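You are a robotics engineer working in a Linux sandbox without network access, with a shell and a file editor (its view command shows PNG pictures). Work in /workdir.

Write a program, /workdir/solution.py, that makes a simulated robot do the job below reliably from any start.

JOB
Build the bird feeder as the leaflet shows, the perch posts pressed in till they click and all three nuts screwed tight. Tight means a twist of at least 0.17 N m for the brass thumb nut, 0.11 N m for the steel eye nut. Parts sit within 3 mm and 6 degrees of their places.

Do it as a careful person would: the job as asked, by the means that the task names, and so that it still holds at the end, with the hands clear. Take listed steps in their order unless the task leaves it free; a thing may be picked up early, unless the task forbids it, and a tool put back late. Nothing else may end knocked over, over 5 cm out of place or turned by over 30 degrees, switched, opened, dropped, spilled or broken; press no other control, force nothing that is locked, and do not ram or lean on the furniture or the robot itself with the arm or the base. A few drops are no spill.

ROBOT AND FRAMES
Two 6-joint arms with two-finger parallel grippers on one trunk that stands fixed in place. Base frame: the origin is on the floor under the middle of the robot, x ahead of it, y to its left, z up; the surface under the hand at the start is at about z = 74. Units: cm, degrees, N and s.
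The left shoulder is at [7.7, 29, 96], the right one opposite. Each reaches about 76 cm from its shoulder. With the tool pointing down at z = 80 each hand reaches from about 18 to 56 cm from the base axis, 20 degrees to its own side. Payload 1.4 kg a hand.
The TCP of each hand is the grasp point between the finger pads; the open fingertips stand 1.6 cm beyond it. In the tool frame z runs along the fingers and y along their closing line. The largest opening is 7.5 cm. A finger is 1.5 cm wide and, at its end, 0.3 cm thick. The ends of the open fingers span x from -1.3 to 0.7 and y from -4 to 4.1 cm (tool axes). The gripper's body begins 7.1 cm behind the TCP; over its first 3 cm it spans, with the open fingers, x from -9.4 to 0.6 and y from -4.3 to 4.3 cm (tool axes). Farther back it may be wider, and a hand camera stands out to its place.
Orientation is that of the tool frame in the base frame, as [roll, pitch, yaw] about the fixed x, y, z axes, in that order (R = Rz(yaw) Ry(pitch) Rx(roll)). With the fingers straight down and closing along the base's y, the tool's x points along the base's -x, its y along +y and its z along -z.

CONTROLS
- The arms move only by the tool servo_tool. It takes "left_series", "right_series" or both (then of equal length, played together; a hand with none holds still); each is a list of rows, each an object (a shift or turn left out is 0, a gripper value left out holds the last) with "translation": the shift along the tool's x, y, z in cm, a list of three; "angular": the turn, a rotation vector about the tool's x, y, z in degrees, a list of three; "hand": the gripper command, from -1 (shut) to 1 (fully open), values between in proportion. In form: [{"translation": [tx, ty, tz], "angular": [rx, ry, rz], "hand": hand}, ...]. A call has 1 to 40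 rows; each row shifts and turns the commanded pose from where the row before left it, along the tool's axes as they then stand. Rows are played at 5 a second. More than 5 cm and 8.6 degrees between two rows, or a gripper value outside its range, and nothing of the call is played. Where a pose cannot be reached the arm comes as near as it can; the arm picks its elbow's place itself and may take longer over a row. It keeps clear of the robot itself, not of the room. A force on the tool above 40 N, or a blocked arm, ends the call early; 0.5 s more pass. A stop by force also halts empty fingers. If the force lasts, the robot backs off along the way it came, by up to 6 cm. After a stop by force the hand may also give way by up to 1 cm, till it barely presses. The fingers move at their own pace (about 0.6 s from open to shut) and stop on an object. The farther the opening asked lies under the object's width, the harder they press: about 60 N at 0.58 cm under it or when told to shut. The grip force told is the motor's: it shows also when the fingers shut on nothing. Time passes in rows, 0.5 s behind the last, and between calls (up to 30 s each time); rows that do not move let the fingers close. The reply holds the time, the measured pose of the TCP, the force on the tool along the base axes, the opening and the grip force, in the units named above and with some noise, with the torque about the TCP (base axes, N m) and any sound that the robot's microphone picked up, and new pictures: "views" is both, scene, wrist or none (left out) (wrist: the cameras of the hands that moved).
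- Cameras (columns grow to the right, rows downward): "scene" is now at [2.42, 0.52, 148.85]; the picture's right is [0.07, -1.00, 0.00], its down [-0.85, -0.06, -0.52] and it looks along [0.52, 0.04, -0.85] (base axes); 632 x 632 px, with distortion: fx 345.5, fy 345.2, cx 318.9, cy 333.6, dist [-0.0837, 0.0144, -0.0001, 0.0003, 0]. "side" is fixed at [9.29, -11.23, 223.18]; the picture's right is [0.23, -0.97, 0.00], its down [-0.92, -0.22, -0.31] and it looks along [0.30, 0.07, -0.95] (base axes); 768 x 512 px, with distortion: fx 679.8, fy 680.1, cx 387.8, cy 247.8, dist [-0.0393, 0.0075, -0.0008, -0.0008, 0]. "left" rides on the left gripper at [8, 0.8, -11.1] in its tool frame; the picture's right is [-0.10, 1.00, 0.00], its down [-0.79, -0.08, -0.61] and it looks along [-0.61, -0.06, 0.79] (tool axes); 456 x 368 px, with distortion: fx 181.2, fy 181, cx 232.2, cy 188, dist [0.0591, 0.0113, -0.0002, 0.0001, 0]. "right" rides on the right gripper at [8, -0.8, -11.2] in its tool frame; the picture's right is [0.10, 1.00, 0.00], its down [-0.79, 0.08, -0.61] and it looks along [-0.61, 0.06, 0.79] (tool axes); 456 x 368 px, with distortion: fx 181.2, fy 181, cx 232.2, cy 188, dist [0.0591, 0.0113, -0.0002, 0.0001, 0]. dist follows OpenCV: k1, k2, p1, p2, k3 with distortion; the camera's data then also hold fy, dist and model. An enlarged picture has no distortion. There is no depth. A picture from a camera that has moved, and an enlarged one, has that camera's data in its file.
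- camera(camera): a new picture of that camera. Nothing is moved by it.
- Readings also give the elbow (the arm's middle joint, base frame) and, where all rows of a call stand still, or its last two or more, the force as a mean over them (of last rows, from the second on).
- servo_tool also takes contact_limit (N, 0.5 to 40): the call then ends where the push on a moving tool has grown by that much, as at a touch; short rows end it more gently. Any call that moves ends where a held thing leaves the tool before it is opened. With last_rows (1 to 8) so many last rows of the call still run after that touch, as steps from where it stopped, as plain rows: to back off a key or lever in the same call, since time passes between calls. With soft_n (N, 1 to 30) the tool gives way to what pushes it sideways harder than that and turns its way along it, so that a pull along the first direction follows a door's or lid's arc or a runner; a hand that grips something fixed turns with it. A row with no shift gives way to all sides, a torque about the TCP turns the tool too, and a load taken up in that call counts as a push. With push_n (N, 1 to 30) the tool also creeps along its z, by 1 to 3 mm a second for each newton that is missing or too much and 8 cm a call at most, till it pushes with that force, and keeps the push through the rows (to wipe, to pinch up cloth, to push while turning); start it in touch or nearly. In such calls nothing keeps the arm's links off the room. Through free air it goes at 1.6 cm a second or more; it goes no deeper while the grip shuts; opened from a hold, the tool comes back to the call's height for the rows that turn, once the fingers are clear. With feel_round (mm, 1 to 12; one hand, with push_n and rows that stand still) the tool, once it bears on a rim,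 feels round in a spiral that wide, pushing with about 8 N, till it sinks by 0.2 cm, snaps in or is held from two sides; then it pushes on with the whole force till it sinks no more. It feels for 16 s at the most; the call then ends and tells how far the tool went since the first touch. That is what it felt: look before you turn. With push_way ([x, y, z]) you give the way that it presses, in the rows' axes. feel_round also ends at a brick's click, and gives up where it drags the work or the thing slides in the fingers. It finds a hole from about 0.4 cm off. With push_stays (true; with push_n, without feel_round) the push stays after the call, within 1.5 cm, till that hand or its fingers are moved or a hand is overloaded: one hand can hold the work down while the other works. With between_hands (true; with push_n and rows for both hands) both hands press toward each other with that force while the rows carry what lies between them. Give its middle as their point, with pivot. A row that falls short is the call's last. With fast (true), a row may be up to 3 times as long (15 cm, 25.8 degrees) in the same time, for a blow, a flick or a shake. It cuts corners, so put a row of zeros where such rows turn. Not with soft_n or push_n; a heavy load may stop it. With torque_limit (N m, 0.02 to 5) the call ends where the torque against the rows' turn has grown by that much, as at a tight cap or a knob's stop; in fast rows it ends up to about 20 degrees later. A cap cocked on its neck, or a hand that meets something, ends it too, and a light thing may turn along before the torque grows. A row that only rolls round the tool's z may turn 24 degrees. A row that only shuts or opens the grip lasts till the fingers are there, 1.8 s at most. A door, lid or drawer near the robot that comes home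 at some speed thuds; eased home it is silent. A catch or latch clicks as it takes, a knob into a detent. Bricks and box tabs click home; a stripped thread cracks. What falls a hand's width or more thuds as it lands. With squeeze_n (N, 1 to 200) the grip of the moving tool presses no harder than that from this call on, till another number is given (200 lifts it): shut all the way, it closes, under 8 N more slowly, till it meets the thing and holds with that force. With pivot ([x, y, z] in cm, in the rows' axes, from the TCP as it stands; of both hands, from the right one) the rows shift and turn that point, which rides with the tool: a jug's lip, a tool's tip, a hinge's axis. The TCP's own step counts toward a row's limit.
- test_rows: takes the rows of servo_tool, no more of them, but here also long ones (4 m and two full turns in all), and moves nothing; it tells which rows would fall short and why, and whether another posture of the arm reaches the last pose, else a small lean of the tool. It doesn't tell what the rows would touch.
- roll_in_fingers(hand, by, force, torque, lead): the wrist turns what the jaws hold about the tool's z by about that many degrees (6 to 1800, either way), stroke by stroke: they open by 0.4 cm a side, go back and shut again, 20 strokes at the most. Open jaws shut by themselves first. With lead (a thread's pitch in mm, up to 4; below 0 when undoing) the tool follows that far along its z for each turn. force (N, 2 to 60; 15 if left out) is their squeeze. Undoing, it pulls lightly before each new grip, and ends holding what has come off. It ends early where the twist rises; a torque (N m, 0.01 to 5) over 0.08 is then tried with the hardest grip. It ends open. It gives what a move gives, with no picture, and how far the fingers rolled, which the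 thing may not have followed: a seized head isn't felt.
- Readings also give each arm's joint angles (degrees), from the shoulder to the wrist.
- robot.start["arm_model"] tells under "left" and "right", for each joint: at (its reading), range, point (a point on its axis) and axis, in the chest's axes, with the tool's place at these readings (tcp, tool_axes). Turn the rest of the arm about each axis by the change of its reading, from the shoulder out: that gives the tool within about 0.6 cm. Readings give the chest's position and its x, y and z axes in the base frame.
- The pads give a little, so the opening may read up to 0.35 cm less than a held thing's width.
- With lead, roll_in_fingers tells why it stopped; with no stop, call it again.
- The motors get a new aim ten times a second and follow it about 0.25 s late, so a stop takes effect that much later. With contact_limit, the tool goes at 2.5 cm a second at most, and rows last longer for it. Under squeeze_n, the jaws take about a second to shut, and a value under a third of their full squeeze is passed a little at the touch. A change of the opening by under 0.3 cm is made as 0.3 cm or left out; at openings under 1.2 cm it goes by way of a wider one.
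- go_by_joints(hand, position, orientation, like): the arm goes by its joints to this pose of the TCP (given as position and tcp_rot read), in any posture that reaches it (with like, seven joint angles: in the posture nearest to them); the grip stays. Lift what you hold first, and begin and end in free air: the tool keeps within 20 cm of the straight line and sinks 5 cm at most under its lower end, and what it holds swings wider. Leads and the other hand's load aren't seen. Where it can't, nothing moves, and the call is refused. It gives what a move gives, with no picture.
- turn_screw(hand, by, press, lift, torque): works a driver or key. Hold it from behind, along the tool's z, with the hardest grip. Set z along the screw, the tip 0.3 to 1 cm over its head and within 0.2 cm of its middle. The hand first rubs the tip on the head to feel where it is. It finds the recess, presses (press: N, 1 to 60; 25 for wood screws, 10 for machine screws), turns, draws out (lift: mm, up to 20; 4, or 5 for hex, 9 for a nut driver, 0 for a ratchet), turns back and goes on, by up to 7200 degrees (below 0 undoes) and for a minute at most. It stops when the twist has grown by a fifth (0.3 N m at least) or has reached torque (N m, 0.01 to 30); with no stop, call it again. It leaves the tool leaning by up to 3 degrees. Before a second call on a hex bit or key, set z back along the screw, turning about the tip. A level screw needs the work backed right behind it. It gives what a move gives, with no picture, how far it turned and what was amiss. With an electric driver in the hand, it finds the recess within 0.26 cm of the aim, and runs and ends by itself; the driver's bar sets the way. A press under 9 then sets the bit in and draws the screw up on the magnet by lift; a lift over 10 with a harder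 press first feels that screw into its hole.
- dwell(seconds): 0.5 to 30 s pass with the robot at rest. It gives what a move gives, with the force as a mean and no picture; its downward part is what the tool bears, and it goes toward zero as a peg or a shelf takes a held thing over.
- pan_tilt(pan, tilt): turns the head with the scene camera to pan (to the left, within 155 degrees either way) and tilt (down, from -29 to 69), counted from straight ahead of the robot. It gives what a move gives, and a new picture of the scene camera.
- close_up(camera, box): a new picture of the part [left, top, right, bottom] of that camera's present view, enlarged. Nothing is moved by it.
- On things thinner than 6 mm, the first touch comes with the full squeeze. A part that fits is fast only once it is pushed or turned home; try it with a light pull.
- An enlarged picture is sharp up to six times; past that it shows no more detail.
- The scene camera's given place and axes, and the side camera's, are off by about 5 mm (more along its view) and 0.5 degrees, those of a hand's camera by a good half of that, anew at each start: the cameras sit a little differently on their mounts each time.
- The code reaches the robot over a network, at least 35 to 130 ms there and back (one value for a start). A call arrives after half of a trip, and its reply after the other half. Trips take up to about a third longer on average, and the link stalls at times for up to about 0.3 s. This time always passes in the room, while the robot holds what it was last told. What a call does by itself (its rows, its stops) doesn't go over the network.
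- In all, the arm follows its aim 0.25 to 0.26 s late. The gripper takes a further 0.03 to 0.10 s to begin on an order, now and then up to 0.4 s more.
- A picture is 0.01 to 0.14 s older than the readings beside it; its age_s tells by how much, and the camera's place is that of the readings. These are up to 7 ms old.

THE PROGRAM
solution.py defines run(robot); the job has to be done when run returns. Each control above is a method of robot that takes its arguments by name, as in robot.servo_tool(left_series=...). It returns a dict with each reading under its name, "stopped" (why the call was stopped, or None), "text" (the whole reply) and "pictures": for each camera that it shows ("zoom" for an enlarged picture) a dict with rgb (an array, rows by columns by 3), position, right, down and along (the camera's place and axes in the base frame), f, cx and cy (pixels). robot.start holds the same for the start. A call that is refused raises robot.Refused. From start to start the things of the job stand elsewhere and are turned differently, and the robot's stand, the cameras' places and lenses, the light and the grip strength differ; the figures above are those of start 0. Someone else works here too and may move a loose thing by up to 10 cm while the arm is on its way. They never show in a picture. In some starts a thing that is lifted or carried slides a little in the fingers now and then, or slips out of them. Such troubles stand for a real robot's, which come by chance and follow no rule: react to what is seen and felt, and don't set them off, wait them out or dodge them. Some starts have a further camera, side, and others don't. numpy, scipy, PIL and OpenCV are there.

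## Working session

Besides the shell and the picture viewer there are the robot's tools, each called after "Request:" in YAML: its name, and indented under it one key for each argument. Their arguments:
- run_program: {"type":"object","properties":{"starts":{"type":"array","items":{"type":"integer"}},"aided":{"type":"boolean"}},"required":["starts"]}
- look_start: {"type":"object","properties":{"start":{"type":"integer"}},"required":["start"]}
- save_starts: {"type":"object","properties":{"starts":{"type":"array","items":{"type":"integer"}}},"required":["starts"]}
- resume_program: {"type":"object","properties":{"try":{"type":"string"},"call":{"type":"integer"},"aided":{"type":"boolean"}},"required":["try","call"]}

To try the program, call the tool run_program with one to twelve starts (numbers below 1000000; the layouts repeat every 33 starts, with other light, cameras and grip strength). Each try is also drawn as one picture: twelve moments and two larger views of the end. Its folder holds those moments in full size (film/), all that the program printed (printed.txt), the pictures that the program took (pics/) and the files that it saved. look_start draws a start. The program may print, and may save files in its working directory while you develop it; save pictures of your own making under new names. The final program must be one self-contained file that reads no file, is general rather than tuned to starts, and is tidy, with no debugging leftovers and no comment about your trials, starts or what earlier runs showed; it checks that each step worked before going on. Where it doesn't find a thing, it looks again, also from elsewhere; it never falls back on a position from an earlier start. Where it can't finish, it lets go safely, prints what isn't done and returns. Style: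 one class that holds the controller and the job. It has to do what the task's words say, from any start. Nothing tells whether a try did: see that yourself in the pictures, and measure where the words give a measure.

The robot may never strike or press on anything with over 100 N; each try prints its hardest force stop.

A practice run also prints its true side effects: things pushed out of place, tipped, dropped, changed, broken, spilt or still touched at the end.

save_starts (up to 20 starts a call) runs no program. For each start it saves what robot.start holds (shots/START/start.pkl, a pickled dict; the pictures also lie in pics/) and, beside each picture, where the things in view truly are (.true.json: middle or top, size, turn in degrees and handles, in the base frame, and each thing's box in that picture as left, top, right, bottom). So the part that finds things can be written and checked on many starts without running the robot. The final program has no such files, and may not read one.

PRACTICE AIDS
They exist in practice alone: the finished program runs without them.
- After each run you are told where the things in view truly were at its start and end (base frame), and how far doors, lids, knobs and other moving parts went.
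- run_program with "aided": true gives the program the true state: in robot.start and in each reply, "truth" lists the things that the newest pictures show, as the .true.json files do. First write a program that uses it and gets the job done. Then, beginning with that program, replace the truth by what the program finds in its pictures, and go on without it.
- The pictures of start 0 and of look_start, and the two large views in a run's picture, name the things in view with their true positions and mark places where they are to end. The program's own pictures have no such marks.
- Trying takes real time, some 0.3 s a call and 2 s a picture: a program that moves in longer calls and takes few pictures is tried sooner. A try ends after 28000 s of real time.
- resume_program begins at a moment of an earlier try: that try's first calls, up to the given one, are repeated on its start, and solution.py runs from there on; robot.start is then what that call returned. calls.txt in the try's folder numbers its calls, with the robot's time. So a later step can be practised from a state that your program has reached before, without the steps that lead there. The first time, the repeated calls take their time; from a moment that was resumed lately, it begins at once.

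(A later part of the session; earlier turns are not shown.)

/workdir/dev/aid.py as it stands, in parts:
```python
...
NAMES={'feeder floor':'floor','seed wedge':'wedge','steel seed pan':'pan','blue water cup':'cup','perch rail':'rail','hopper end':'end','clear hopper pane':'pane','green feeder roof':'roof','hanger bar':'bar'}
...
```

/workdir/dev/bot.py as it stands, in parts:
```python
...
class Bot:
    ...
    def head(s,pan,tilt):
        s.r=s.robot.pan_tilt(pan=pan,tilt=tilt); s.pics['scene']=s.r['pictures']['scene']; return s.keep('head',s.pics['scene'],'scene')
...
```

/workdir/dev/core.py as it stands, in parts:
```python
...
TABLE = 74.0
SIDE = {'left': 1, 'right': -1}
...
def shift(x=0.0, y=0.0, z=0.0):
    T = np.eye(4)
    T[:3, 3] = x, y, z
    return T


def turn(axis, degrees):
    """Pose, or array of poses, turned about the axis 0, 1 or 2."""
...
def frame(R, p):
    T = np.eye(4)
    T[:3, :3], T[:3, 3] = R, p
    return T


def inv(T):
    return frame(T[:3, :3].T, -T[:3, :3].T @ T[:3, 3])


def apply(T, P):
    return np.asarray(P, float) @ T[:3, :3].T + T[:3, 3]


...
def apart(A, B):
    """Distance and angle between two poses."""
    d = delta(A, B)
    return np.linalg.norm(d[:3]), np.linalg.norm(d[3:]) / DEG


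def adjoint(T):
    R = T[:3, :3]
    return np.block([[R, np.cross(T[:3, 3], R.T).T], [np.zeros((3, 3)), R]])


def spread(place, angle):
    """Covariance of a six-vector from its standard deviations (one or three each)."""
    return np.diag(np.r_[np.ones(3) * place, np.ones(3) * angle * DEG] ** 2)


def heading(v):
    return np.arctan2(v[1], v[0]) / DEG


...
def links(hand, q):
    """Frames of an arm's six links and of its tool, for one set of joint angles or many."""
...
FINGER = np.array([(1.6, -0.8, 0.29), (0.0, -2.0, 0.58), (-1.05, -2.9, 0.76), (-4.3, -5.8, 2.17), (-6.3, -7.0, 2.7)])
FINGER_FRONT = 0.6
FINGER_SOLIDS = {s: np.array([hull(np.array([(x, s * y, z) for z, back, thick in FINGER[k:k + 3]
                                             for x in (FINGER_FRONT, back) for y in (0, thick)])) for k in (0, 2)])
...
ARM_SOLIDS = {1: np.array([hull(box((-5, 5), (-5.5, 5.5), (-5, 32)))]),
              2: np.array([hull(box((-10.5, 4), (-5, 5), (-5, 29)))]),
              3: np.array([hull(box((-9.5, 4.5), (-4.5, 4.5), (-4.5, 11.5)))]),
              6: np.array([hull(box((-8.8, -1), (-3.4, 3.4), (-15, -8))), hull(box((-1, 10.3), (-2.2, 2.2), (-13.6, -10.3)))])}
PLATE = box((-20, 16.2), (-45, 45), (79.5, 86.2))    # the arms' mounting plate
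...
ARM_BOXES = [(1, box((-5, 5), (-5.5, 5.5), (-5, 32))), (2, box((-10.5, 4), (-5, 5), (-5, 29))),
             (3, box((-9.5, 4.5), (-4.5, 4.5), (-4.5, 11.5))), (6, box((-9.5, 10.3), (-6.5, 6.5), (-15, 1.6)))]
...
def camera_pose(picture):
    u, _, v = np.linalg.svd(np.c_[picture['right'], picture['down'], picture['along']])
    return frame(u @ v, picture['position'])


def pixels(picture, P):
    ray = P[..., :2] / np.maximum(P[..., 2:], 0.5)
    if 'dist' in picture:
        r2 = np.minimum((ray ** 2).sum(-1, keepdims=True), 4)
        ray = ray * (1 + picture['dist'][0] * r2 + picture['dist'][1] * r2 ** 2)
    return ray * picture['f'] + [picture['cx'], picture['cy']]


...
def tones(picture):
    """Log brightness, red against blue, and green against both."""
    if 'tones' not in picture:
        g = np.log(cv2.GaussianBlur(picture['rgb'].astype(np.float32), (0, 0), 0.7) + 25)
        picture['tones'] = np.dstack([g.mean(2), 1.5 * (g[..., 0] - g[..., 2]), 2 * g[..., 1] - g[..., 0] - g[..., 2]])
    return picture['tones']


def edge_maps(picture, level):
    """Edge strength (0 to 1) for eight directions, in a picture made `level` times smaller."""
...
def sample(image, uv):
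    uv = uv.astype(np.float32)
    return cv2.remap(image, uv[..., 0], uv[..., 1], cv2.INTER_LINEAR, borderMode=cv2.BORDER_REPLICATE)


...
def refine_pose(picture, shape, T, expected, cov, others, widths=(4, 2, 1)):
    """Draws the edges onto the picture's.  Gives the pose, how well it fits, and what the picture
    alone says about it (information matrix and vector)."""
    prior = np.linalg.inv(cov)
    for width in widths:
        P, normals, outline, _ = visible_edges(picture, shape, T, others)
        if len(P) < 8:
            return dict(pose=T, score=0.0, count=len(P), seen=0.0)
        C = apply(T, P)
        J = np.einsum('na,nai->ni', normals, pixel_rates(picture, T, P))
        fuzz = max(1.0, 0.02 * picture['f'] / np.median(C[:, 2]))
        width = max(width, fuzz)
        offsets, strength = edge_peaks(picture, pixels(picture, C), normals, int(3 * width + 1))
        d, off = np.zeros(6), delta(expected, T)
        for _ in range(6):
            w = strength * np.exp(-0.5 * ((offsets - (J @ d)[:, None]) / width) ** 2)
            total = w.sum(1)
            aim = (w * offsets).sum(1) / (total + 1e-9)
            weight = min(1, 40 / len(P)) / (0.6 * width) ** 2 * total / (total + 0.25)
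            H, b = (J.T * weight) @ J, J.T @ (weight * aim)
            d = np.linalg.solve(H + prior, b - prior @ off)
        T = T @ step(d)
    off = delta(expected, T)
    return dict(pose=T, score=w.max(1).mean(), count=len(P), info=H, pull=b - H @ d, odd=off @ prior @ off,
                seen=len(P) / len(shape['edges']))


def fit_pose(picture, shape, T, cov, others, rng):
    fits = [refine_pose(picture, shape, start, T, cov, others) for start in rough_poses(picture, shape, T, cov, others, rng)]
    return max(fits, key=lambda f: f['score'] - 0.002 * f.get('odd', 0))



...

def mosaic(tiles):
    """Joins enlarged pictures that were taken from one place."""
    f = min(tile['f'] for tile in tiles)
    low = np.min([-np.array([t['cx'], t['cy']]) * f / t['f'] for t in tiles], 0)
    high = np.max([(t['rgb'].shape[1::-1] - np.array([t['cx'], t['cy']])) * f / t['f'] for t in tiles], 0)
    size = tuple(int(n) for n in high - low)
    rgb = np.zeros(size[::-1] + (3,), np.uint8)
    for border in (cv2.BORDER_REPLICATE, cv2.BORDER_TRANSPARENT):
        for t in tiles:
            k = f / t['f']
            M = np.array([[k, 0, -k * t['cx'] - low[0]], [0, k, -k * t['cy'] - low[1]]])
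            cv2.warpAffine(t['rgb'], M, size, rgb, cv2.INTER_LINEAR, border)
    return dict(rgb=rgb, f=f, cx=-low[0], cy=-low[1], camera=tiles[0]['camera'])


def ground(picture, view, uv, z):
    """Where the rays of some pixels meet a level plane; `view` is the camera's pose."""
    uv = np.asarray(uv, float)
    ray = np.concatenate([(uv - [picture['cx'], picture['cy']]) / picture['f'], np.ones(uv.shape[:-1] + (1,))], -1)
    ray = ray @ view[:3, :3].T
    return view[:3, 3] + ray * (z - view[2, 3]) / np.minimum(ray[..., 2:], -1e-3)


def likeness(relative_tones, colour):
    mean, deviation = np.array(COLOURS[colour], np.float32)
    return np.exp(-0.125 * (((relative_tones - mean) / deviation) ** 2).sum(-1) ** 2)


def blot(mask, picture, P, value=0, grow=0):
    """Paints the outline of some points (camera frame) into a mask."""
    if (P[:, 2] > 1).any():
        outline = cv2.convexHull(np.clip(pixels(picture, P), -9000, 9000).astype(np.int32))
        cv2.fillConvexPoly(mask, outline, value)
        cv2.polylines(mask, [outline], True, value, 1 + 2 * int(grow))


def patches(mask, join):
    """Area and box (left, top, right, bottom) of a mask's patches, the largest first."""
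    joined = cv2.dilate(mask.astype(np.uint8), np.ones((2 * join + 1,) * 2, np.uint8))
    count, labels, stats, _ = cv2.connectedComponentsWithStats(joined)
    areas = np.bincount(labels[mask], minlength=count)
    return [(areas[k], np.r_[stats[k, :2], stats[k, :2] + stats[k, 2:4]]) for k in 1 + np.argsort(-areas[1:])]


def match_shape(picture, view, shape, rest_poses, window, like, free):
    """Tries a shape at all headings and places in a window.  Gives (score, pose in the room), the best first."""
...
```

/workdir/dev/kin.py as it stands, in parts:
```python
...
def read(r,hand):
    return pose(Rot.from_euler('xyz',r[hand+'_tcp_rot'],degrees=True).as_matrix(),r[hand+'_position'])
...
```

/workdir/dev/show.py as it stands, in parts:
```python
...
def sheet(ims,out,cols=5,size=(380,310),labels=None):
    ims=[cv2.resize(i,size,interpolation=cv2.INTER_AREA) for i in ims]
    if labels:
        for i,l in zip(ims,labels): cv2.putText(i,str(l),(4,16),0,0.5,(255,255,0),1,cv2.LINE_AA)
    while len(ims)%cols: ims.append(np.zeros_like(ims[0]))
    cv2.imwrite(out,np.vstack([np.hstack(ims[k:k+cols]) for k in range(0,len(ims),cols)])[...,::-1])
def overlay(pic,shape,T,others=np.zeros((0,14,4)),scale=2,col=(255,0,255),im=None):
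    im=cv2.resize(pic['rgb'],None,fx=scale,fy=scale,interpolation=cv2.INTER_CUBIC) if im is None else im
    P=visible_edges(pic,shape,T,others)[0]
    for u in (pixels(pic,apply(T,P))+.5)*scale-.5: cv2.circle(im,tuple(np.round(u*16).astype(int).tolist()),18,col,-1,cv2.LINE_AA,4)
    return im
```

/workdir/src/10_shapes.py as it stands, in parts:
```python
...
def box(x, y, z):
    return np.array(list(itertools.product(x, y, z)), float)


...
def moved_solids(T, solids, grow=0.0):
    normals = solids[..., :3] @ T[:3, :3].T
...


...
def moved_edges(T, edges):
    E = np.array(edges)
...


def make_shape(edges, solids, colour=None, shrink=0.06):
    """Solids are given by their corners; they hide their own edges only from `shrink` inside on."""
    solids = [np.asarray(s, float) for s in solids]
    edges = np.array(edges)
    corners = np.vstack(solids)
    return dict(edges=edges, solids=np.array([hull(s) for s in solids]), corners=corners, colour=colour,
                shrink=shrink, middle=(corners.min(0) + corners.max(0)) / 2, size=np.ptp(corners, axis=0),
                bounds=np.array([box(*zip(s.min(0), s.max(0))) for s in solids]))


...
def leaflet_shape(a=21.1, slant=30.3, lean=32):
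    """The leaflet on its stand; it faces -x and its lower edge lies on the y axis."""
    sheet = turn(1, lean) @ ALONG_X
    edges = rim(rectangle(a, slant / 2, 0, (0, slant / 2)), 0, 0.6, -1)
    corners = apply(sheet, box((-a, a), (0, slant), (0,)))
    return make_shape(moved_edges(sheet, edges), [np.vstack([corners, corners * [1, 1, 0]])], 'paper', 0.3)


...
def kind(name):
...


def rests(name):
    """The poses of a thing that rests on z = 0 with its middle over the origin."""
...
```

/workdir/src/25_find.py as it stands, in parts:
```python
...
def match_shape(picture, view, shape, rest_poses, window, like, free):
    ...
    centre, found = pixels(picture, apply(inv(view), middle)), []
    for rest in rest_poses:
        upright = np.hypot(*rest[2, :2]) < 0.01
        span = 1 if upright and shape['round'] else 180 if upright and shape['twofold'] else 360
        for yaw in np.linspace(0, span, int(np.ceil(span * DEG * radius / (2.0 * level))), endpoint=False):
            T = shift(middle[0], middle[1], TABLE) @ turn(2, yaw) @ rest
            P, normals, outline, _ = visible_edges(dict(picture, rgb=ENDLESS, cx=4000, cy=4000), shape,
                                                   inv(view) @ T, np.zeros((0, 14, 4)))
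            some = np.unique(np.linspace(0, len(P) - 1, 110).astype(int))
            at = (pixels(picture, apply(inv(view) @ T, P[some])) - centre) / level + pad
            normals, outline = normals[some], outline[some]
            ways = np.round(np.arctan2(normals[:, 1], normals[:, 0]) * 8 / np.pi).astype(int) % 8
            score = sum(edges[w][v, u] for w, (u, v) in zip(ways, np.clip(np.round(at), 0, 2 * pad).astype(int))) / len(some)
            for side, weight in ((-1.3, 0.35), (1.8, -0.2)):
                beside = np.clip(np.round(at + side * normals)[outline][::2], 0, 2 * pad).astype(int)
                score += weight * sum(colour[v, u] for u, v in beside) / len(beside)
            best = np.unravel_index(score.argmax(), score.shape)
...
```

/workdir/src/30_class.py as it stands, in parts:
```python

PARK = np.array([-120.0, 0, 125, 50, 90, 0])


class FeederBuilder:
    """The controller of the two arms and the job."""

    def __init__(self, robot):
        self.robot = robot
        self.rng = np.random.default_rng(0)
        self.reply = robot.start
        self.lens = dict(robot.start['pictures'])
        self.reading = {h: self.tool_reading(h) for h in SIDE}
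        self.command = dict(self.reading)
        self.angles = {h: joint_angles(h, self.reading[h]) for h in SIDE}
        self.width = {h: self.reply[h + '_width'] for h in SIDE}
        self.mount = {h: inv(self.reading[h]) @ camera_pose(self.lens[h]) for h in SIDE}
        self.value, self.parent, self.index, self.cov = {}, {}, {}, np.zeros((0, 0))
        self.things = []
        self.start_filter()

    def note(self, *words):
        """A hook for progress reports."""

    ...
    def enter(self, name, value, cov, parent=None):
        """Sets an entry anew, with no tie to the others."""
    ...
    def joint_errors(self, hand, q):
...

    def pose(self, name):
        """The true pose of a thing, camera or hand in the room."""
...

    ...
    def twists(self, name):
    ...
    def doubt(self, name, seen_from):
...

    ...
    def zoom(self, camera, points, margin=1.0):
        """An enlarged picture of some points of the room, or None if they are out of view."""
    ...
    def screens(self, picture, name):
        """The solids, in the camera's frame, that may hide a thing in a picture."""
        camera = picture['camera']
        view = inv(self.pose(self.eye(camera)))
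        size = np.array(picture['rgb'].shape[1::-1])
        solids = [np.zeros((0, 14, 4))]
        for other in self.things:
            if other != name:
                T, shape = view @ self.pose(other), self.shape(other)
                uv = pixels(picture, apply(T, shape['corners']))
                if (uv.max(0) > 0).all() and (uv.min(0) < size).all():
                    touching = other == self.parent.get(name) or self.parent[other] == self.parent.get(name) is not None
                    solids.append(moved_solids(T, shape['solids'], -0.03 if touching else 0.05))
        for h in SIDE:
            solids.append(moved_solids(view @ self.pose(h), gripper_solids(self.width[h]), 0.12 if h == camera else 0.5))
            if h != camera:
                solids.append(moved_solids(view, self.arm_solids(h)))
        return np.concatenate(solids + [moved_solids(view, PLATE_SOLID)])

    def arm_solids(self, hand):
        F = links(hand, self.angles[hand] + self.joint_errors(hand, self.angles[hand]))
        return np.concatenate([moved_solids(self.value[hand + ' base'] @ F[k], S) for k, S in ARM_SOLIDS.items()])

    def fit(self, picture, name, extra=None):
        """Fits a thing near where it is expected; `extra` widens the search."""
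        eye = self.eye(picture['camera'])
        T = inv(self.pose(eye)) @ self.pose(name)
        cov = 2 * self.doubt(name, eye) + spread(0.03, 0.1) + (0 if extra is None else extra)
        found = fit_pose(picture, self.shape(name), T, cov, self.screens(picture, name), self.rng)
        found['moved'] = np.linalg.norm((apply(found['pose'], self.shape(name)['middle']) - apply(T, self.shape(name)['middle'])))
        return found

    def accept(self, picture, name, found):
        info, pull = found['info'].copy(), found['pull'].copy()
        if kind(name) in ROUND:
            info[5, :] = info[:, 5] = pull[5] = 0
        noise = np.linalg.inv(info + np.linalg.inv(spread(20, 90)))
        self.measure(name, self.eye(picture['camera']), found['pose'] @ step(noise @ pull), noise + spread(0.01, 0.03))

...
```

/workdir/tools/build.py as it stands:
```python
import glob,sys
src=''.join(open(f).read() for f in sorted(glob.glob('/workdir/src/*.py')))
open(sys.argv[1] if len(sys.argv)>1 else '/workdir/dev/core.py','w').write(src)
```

View /workdir/tmp/a.png

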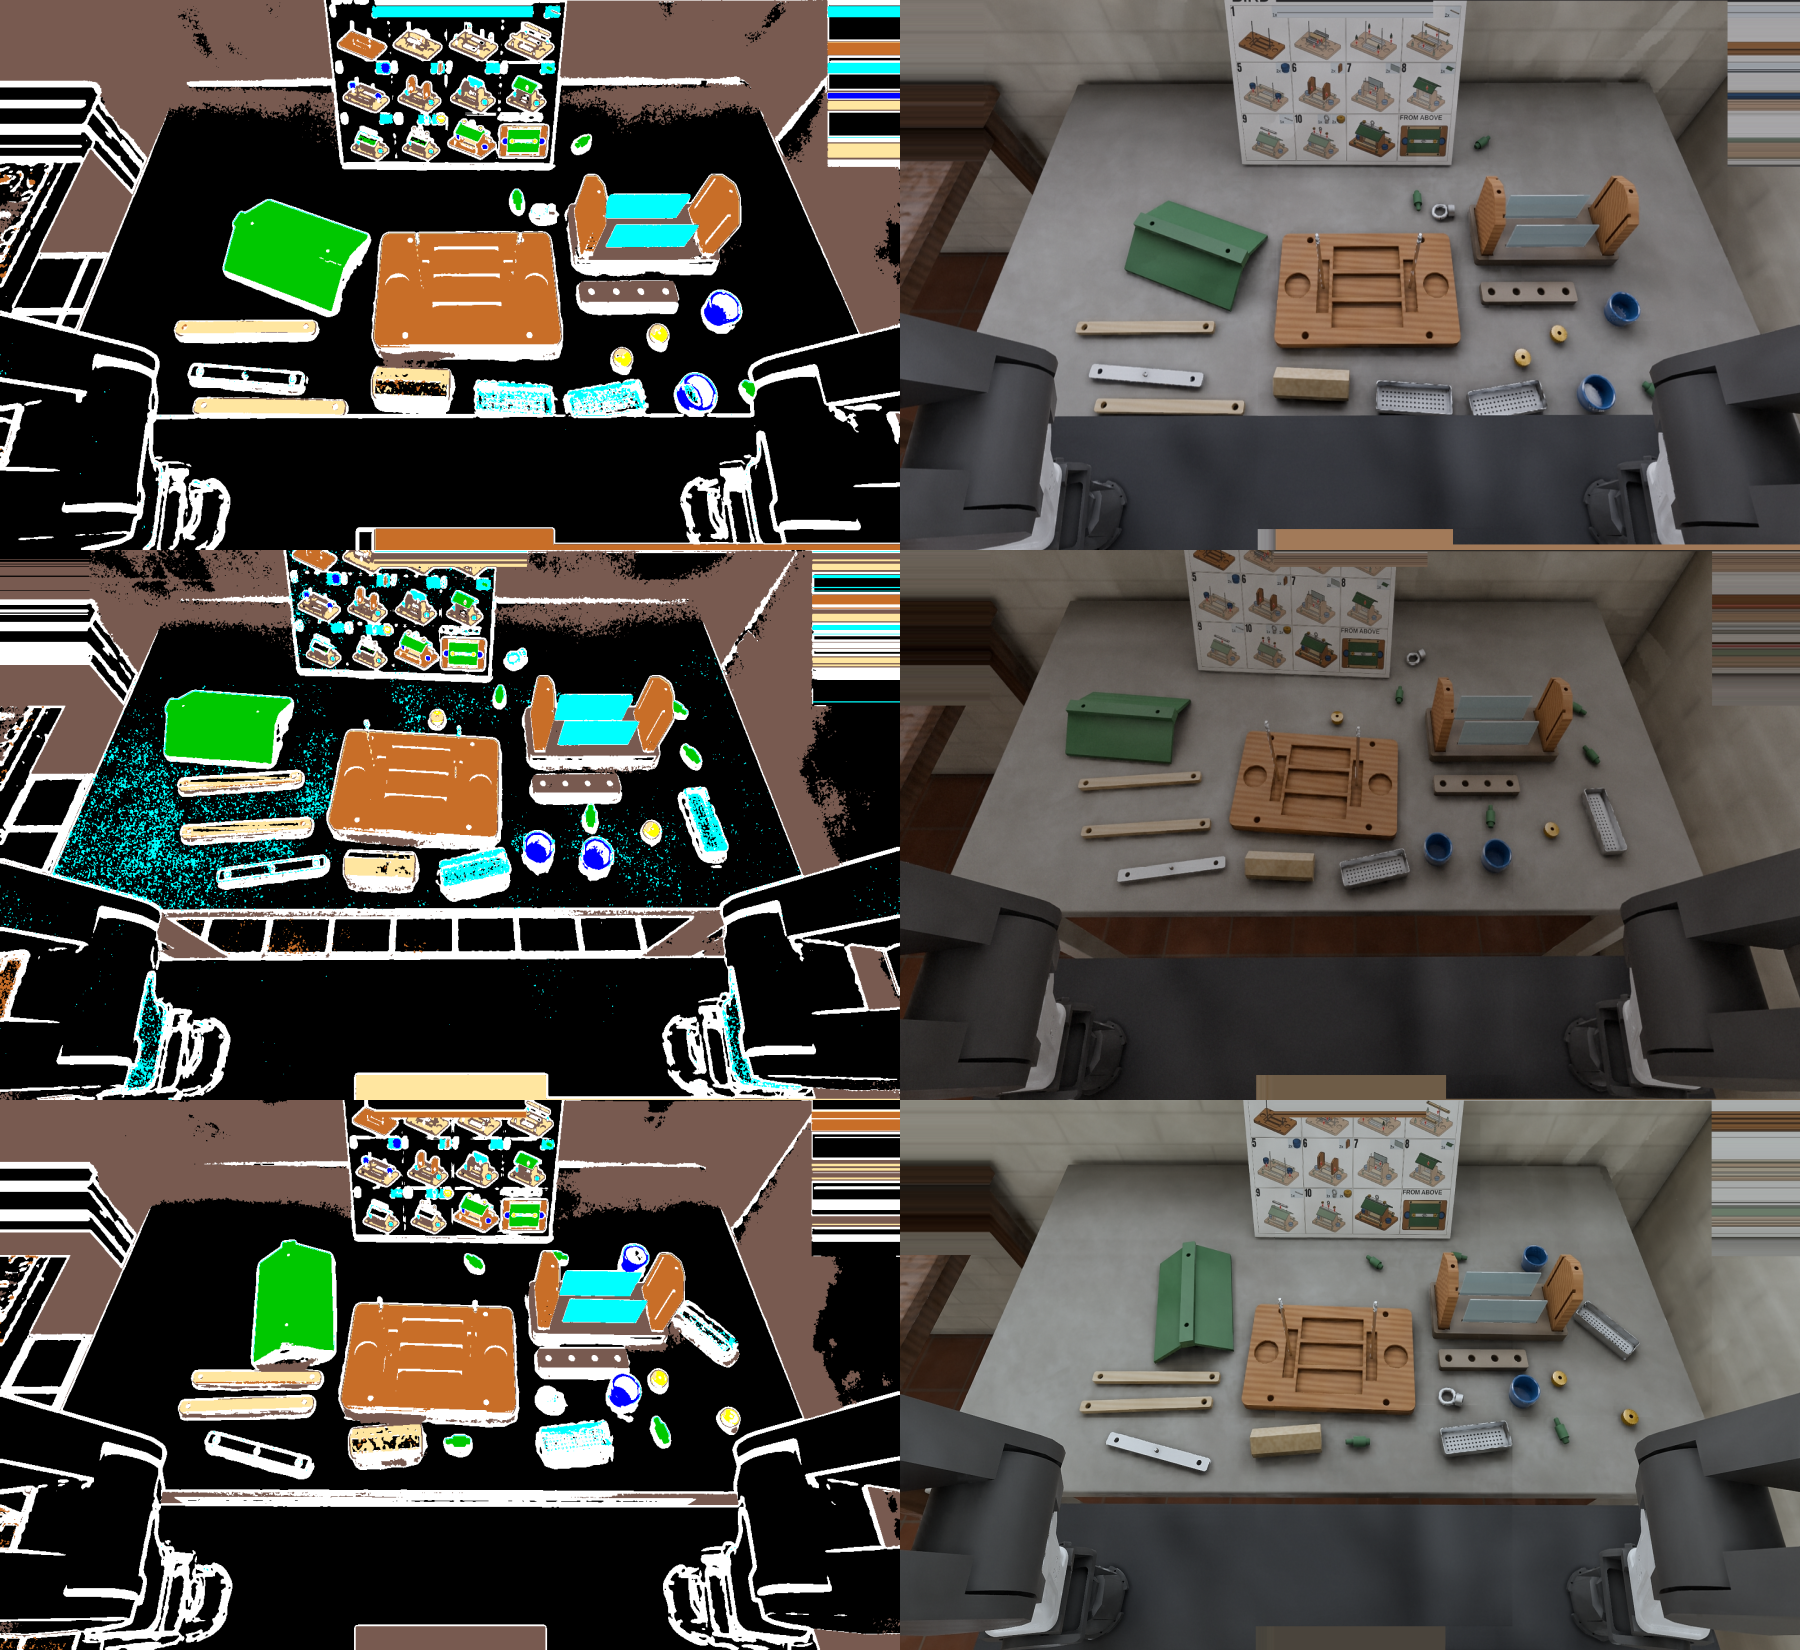

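```bash
cd /workdir && python3 - <<'E'
s=open('src/25_find.py').read()
a=s.index('def mosaic'); b=s.index('def ground')
s=s[:a]+'''def mosaic(whole, tiles):
    """Pastes enlarged pictures over one that was taken from the same place and shows them all."""
    f = min(tile['f'] for tile in tiles)
    k = f / whole['f']
    size = tuple(int(n * k) for n in whole['rgb'].shape[1::-1])
    joined = dict(rgb=np.zeros(size[::-1] + (3,), np.uint8), f=f, cx=k * whole['cx'], cy=k * whole['cy'], camera=whole['camera'])
    for t in [whole] + tiles:
        k = f / t['f']
        M = np.array([[k, 0, joined['cx'] - k * t['cx']], [0, k, joined['cy'] - k * t['cy']]])
        cv2.warpAffine(t['rgb'], M, size, joined['rgb'], cv2.INTER_LINEAR, cv2.BORDER_REPLICATE if t is whole else cv2.BORDER_TRANSPARENT)
    return joined


'''+s[b:]
open('src/25_find.py','w').write(s)
s=open('src/10_shapes.py').read()
s=s.replace("corners=corners, colour=colour,","pieces=solids, corners=corners, colour=colour,")
s=s.replace("""    return make_shape(moved_edges(sheet, edges), [np.vstack""","""    return make_shape(moved_edges(sheet, edges), [np.vstack""")
open('src/10_shapes.py','w').write(s)
s=open('src/00_head.py').read()
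s=s.replace('''def heading(v):''','''def level_spread(T, middle, place, yaw, height=0.04, lean=0.3):
    """Covariance, in its own axes, of a thing at T that may slide and turn on a level surface."""
    A = adjoint(frame(T[:3, :3].T, middle))
    return A @ spread((place, place, height), (lean, lean, yaw)) @ A.T


def heading(v):''')
open('src/00_head.py','w').write(s)
s=open('src/30_class.py').read()
a=s.index('    def fit(self'); b=s.index('    def accept(')
s=s[:a]+'''    def fit(self, picture, name, T=None, extra=0.0):
        """Fits a thing near where it is expected, or near the pose T; `extra` widens the search."""
        eye, shape = self.eye(picture['camera']), self.shape(name)
        if T is None:
            T, cov = self.pose(name), self.doubt(name, eye)
        else:
            A = adjoint(inv(T)) @ self.twists(eye)
            cov = A @ self.cov @ A.T
        T = inv(self.pose(eye)) @ T
        found = fit_pose(picture, shape, T, 2 * cov + spread(0.03, 0.1) + extra, self.screens(picture, name), self.rng)
        found['moved'] = np.linalg.norm(apply(found['pose'], shape['middle']) - apply(T, shape['middle']))
        found['colour'] = 0.0
        if found['score']:
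            inside = sample(tones(picture), found['inside'][None])[0] - self.table_tone[picture['camera']]
            found['colour'] = likeness(inside, shape['colour']).mean()
        return found

'''+s[b:]
s=s.replace("        self.things = []\n","        self.things, self.table_tone = [], {}\n")
s=s.replace("""                    touching = other == self.parent.get(name) or self.parent[other] == self.parent.get(name) is not None
                    solids.append(moved_solids(T, shape['solids'], -0.03 if touching else 0.05))""","""                    solids.append(moved_solids(T, shape['solids'], -0.03))""")
open('src/30_class.py','w').write(s)
s=open('src/20_fit.py').read()
s=s.replace("""                seen=len(P) / len(shape['edges']))""","""                seen=len(P) / len(shape['edges']), inside=(pixels(picture, C) - (2 + 4 * fuzz) * normals)[outline | ~outline.any()])""")
open('src/20_fit.py','w').write(s)
E
cat > src/35_search.py <<'E'

    # ------------------------------------------------------------ finding things

    def learn_table(self, picture):
        """Notes how the table looks to a camera."""
        on_table = np.zeros(picture['rgb'].shape[:2], np.uint8)
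        blot(on_table, picture, apply(inv(self.pose(self.eye(picture['camera']))), box((28, 66), (-48, 48), (TABLE,))), 1)
        seen = tones(picture)[on_table > 0][::7]
        seen = seen[seen[:, 0] > np.percentile(seen[:, 0], 85) - 0.5]
        tone = np.median(seen, 0)
        for _ in range(4):
            tone = np.median(seen[np.argsort(np.abs(seen - tone)[:, 1:].sum(1))[:len(seen) // 2]], 0)
        self.table_tone[picture['camera']] = tone

    def unexplained(self, picture, things):
        """A mask of the work area without what the robot and some known things hide."""
        view = inv(self.pose(self.eye(picture['camera'])))
        mask = np.zeros(picture['rgb'].shape[:2], np.uint8)
        blot(mask, picture, apply(view, AREA), 1)
        blot(mask, picture, apply(view, PLATE), 0, 4)
        for name in things:
            T = view @ self.pose(name)
            for piece in self.shape(name)['pieces']:
                blot(mask, picture, apply(T, piece), 0, 1 + 0.3 * picture['f'] / max(T[2, 3], 10))
        for h in SIDE:
            F = self.true_links(h)
            bodies = [apply(F[k], corners) for k, corners in ARM_BOXES if h != picture['camera']]
            for s in (1, -1):
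                bodies.append(apply(F[6] @ shift(0, s * self.width[h] / 2, 0), FINGER_CORNERS * [1, s, 1]))
            for corners in bodies:
                blot(mask, picture, apply(view, corners), 0, 4)
        return mask > 0

    def search(self, picture, names, any_way_up=False):
        """Looks in a picture for those of the named things whose place is not known."""
        view = self.pose(self.eye(picture['camera']))
        relative = tones(picture) - self.table_tone[picture['camera']]
        busy = cv2.resize(edge_maps(picture, 2).max(0), relative.shape[1::-1]) > 0.3
        likes, tried = {}, {}
        for name in [n for n in names if n not in self.things]:
            shape = self.shape(name)
            if any(self.confirm(name, picture['camera'], [T], 0.2, 1.5) for T in self.slots(name)):
                continue
            colour, free = shape['colour'], self.unexplained(picture, self.things)
            like = likes[colour] if colour in likes else likes.setdefault(colour, likeness(relative, colour))
            seeds = free & (like > 0.4) & (busy if colour in ('steel', 'paper', 'drab', 'glass') else True)
            ways = rests(name)[:None if any_way_up or kind(name) == 'post' else 1]
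            options = []
            for area, window in patches(seeds, 3)[:12]:
                scale = picture['f'] / apply(inv(view), ground(picture, view, (window[:2] + window[2:]) / 2, TABLE))[2]
                size = np.linalg.norm(shape['size']) * scale
                if area > 0.04 * np.prod(np.sort(shape['size'])[1:]) * scale ** 2 and np.ptp(window.reshape(2, 2), axis=0).max() > 0.2 * size:
                    key = (kind(name),) + tuple(window)
                    if key not in tried:
                        tried[key] = match_shape(picture, view, shape, ways, window, like, free)
                    options += [key] if tried[key] and tried[key][0][0] > 0.33 else []
            for key in sorted(options, key=lambda key: -tried[key][0][0])[:3]:
                poses = []
                for score, T in tried[key]:
                    if score > tried[key][0][0] - 0.15 and all(self.differ(name, T, other) for other in poses):
                        poses.append(T)
                self.note('try', name, round(tried[key][0][0], 2), len(poses))
                tried[key] = []
                if self.confirm(name, picture['camera'], poses[:4], 0.3, 5):
                    break

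    def differ(self, name, A, B):
        far, turned = apart(A, B)
        return far > 0.8 or turned > 20

    def slots(self, name):
        """Free places in the rack or holder where a thing may stand."""
        stand = dict(end='rack', pane='rack', post='holder').get(kind(name))
        places = [self.pose(stand) @ T for T in SLOTS[kind(name)]] if stand in self.things else []
        return [T for T in places if all(apart(T, self.pose(n))[0] > 1 for n in self.things if kind(n) == kind(name))]

    def confirm(self, name, camera, poses, place, yaw):
        """Takes a close look at some poses that a thing may have, and enters the best if it fits."""
        shape = self.shape(name)
        picture = self.zoom(camera, apply(poses[0], shape['corners']), 1.5)
        if picture is None:
            return False
        fits = [self.fit(picture, name, T, level_spread(T, shape['middle'], place, yaw)) for T in poses]
        best = int(np.argmax([f['score'] + 0.1 * f['colour'] for f in fits]))
        found = fits[best]
        self.note('confirm', name, [round(f['score'], 2) for f in fits], 'colour %.2f seen %.2f' % (found['colour'], found['seen']))
        if found['score'] < 0.45 or found['seen'] < 0.12 or found['colour'] < 0.15:
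            return False
        self.enter(name, poses[best], level_spread(poses[best], shape['middle'], 2, 15))
        self.things.append(name)
        self.accept(picture, name, found)
        return True

    def survey(self):
        """One sharp picture of the whole work area from the head."""
        tiles = [self.zoom('scene', box(x, y, (TABLE,))) for x in ((16, 46), (46, 88)) for y in ((-58, -20), (-20, 20), (20, 58))]
        return mosaic(self.zoom('scene', np.vstack([AREA, [[92, 0, 102]]])), tiles)
E
python3 - <<'E'
s=open('/workdir/src/15_gripper.py').read()
s=s.replace("FINGER_SOLIDS =","FINGER_CORNERS = np.array([(x, y, z) for z, back, thick in FINGER for x in (FINGER_FRONT, back) for y in (0, thick)])\nFINGER_SOLIDS =",1)
open('/workdir/src/15_gripper.py','w').write(s)
s=open('/workdir/src/30_class.py').read()
s=s.replace("PARK = np.array([-120.0, 0, 125, 50, 90, 0])\n","""PARK = np.array([-120.0, 0, 125, 50, 90, 0])
AREA = box((16, 92), (-58, 58), (TABLE, TABLE + 8))
THINGS = ['floor', 'leaflet', 'roof', 'rack', 'end 1', 'end 2', 'pane 1', 'pane 2', 'holder', 'rail 1', 'rail 2', 'wedge',
          'cup 1', 'cup 2', 'post 1', 'post 2', 'post 3', 'post 4', 'thumb 1', 'thumb 2', 'pan 1', 'pan 2', 'bar', 'eye']
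SLOTS = dict(end=[turn(2, a) @ shift(-10.6, 0, 0.6) for a in (0, 180)], pane=[shift(0, y, 0.6) for y in (2.8, -2.8)],
             post=[shift(x, 0, 0.6) for x in (-6.3, -2.1, 2.1, 6.3)])
""")
s=s.replace("""        F = links(hand, self.angles[hand] + self.joint_errors(hand, self.angles[hand]))
        return np.concatenate([moved_solids(self.value[hand + ' base'] @ F[k], S) for k, S in ARM_SOLIDS.items()])
""","""        F = self.true_links(hand)
        return np.concatenate([moved_solids(F[k], S) for k, S in ARM_SOLIDS.items()])

    def true_links(self, hand):
        q = self.angles[hand]
        return [self.value[hand + ' base'] @ F for F in links(hand, q + self.joint_errors(hand, q))[:-1]] + [self.pose(hand)]
""")
open('/workdir/src/30_class.py','w').write(s)
E
python3 tools/build.py; cat > tmp/det2.py <<'E'
import sys,pickle,time,json; sys.path.insert(0,'/workdir/dev')
from core import *
from show import *
from aid import NAMES
class Fake:
    def __init__(s,st):
        s.L=pickle.load(open(f'/workdir/runs/005_start{st}/log.pkl','rb'))
        s.start=pickle.load(open(f'/workdir/shots/{st}/start.pkl','rb')); s.n=0
        p=s.L[0]['pic']; K=np.array([[p['f'],0,p['cx']],[0,p['f'],p['cy']],[0,0,1]])
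        w=dict(p,rgb=cv2.undistort(p['rgb'],K,p['dist']),camera='scene'); del w['dist']
        s.M=mosaic(w,[e['pic'] for e in s.L[1:7]]); s.p=p; s.K=K
    def close_up(s,camera,box):
        s.n+=1
        c=cv2.undistortPoints(np.array([[box[0],box[1]],[box[2],box[3]],[box[0],box[3]],[box[2],box[1]]],float)[:,None],s.K,s.p['dist'])[:,0]
        lo,hi=c.min(0),c.max(0); f=min(632/(hi-lo).max(),1300); k=f/s.M['f']; cx,cy=-lo*f
        A=np.array([[k,0,cx-k*s.M['cx']],[0,k,cy-k*s.M['cy']]])
        out=dict(s.p,rgb=cv2.warpAffine(s.M['rgb'],A,tuple(int(v) for v in (hi-lo)*f),flags=cv2.INTER_CUBIC),f=f,cx=cx,cy=cy); del out['dist']
        return dict(pictures=dict(zoom=out))
ims=[]
for st in map(int,sys.argv[2:]):
    R=Fake(st); b=FeederBuilder(R); t0=time.time()
    if sys.argv[1]=='v': b.note=print
    b.lens['scene']=R.p; b.enter('scene',camera_pose(R.p),spread((.5,.5,.9),.5))
    for h in SIDE: b.angles[h]=np.array([-95.,-25,115,80,90,0])
    M=b.survey(); b.learn_table(M); b.search(M,THINGS)
    print(st,'time %.1f zooms %d missing'%(time.time()-t0,R.n),[n for n in THINGS if n not in b.things])
    errs=[]
    for t in json.load(open('/workdir/tmp/truth20.json'))[str(st)]:
        k=NAMES.get(t['name'],'post'); c=[np.linalg.norm(apply(b.pose(n),b.shape(n)['middle'])-t['centre']) for n in b.things if kind(n)==k]
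        errs.append('%s %.1f'%(k,min(c+[99])))
    print('  ',[e for e in errs if float(e.split()[1])>0.9])
    im=M['rgb'].copy(); view=inv(b.pose('scene'))
    for n in b.things: overlay(M,b.shape(n),view@b.pose(n),b.screens(M,n),1,im=im)
    ims.append(im)
sheet(ims,'/workdir/tmp/a.png',2 if len(ims)>1 else 1,(950,700) if len(ims)>1 else (1500,1100))
E
rm -f tmp/a.png; python3 tmp/det2.py v 3
```

```text
try floor 0.86 1
confirm floor [np.float64(0.79)] colour 0.75 seen 0.82Traceback (most recent call last):
  File "/workdir/tmp/det2.py", line 25, in <module>
    M=b.survey(); b.learn_table(M); b.search(M,THINGS)
                                    ~~~~~~~~^^^^^^^^^^
  File "/workdir/dev/core.py", line 1098, in search
    tried[key] = match_shape(picture, view, shape, ways, window, like, free)
                 ~~~~~~~~~~~^^^^^^^^^^^^^^^^^^^^^^^^^^^^^^^^^^^^^^^^^^^^^^^^
  File "/workdir/dev/core.py", line 762, in match_shape
    score += weight * sum(colour[v, u] for u, v in beside) / len(beside)
             ~~~~~~~~~~~~~~~~~~~~~~~~~~~~~~~~~~~~~~~~~~~~~~^~~~~~~~~~~~~
ZeroDivisionError: float division by zero
```

```bash
cd /workdir && python3 - <<'E'
s=open('src/25_find.py').read()
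s=s.replace("            some = np.unique(","            if outline.sum() < 12:\n                continue\n            some = np.unique(")
open('src/25_find.py','w').write(s)
s=open('src/35_search.py').read()
s=s.replace("[round(f['score'], 2) for f in fits]","np.round([f['score'] for f in fits], 2)")
open('src/35_search.py','w').write(s)
E
python3 tools/build.py; rm -f tmp/a.png; python3 tmp/det2.py v 3
```

```text
try floor 0.86 1
confirm floor [0.79] colour 0.75 seen 0.82
try leaflet 0.68 28
confirm leaflet [0.76 0.4  0.24 0.38] colour 0.99 seen 1.00
try roof 0.95 1
confirm roof [0.73] colour 0.93 seen 0.57
try rack 0.57 10
confirm rack [0.47 0.13 0.13 0.33] colour 0.16 seen 0.75
confirm end 1 [0.78] colour 0.88 seen 0.72
confirm end 2 [0.69] colour 0.82 seen 0.48
confirm pane 1 [0.67] colour 0.98 seen 0.55
confirm pane 2 [0.63] colour 1.00 seen 0.47
try holder 0.95 1
confirm holder [0.78] colour 0.64 seen 0.80
try rail 1 0.86 1
confirm rail 1 [0.77] colour 0.91 seen 0.58
try rail 2 0.55 4
confirm rail 2 [0.17 0.38 0.23 0.09] colour 0.00 seen 0.29
try rail 2 0.46 8
confirm rail 2 [0.75 0.75 0.75 0.5 ] colour 0.91 seen 0.23
try wedge 0.89 1
confirm wedge [0.82] colour 0.41 seen 0.70
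try cup 1 0.76 1
confirm cup 1 [0.72] colour 0.62 seen 0.50
try cup 2 0.56 1
confirm cup 2 [0.77] colour 0.80 seen 0.32
confirm post 1 [0.24] colour 0.00 seen 0.66
confirm post 1 [0.22] colour 0.00 seen 0.67
confirm post 1 [0.23] colour 0.00 seen 0.67
confirm post 1 [0.25] colour 0.00 seen 0.69
try post 1 0.92 2
confirm post 1 [0.7  0.42] colour 0.92 seen 0.73
confirm post 2 [0.24] colour 0.00 seen 0.65
confirm post 2 [0.21] colour 0.00 seen 0.68
confirm post 2 [0.23] colour 0.00 seen 0.67
confirm post 2 [0.27] colour 0.00 seen 0.69
try post 2 0.92 2
confirm post 2 [0.67 0.53] colour 0.81 seen 0.71
confirm post 3 [0.24] colour 0.00 seen 0.65
confirm post 3 [0.21] colour 0.00 seen 0.68
confirm post 3 [0.24] colour 0.00 seen 0.67
confirm post 3 [0.25] colour 0.00 seen 0.69
confirm post 4 [0.25] colour 0.00 seen 0.65
confirm post 4 [0.21] colour 0.00 seen 0.68
confirm post 4 [0.22] colour 0.00 seen 0.67
confirm post 4 [0.26] colour 0.00 seen 0.69
try thumb 1 1.02 1
confirm thumb 1 [0.71] colour 0.59 seen 0.57
try thumb 2 1.01 1
confirm thumb 2 [0.72] colour 0.53 seen 0.63
try pan 1 0.62 3
confirm pan 1 [0.31 0.31 0.3 ] colour 0.68 seen 0.74
try pan 1 0.61 5
confirm pan 1 [0.4  0.37 0.4  0.21] colour 0.84 seen 0.69
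try pan 1 0.53 11
confirm pan 1 [0.51 0.52 0.   0.22] colour 0.00 seen 0.68
try pan 2 0.51 2
confirm pan 2 [0.28 0.26] colour 0.83 seen 0.64
try pan 2 0.49 9
confirm pan 2 [0.26 0.57 0.39 0.32] colour 0.07 seen 0.52
try pan 2 0.48 7
confirm pan 2 [0.47 0.47 0.49 0.3 ] colour 0.14 seen 0.69
try bar 0.71 2
confirm bar [0.54 0.54] colour 1.00 seen 0.56
try eye 0.75 7
confirm eye [0.66 0.66 0.37 0.38] colour 0.89 seen 0.71
3 time 6.8 zooms 50 missing ['post 3', 'post 4', 'pan 1', 'pan 2']
   ['pan 99.0', 'pan 99.0', 'post 1.0', 'post 1.1']
```

```bash
cd /workdir && cat > tmp/det3.py <<'E'
import sys; sys.argv=[sys.argv[0],'q']; exec(open('/workdir/tmp/det2.py').read().split('ims=[]')[0])
ims=[];lab=[]
for st in (3,5,8,2):
    R=Fake(st); b=FeederBuilder(R)
    b.lens['scene']=R.p; b.enter('scene',camera_pose(R.p),spread((.5,.5,.9),.5))
    for h in SIDE: b.angles[h]=np.array([-95.,-25,115,80,90,0])
    M=b.survey(); b.learn_table(M); b.search(M,['floor','roof','wedge','rail 1','cup 1'])
    for t in json.load(open('/workdir/tmp/truth20.json'))[str(st)]:
        if 'seed pan' in t['name']:
            T=shift(*t['centre'][:2],74)@turn(2,t['yaw']); sh=SHAPES['pan']
            p=b.zoom('scene',apply(T,sh['corners']),1.5); f=b.fit(p,'pan',T,level_spread(T,sh['middle'],.5,3))
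            ims.append(overlay(p,sh,f['pose'],b.screens(p,'pan'),3)); lab.append('%.2f %.2f'%(f['score'],f['moved']))
sheet(ims,'/workdir/tmp/a.png',3,(620,460),lab)
E
rm -f tmp/a.png; python3 tmp/det3.py
```

```text
(no output)
```

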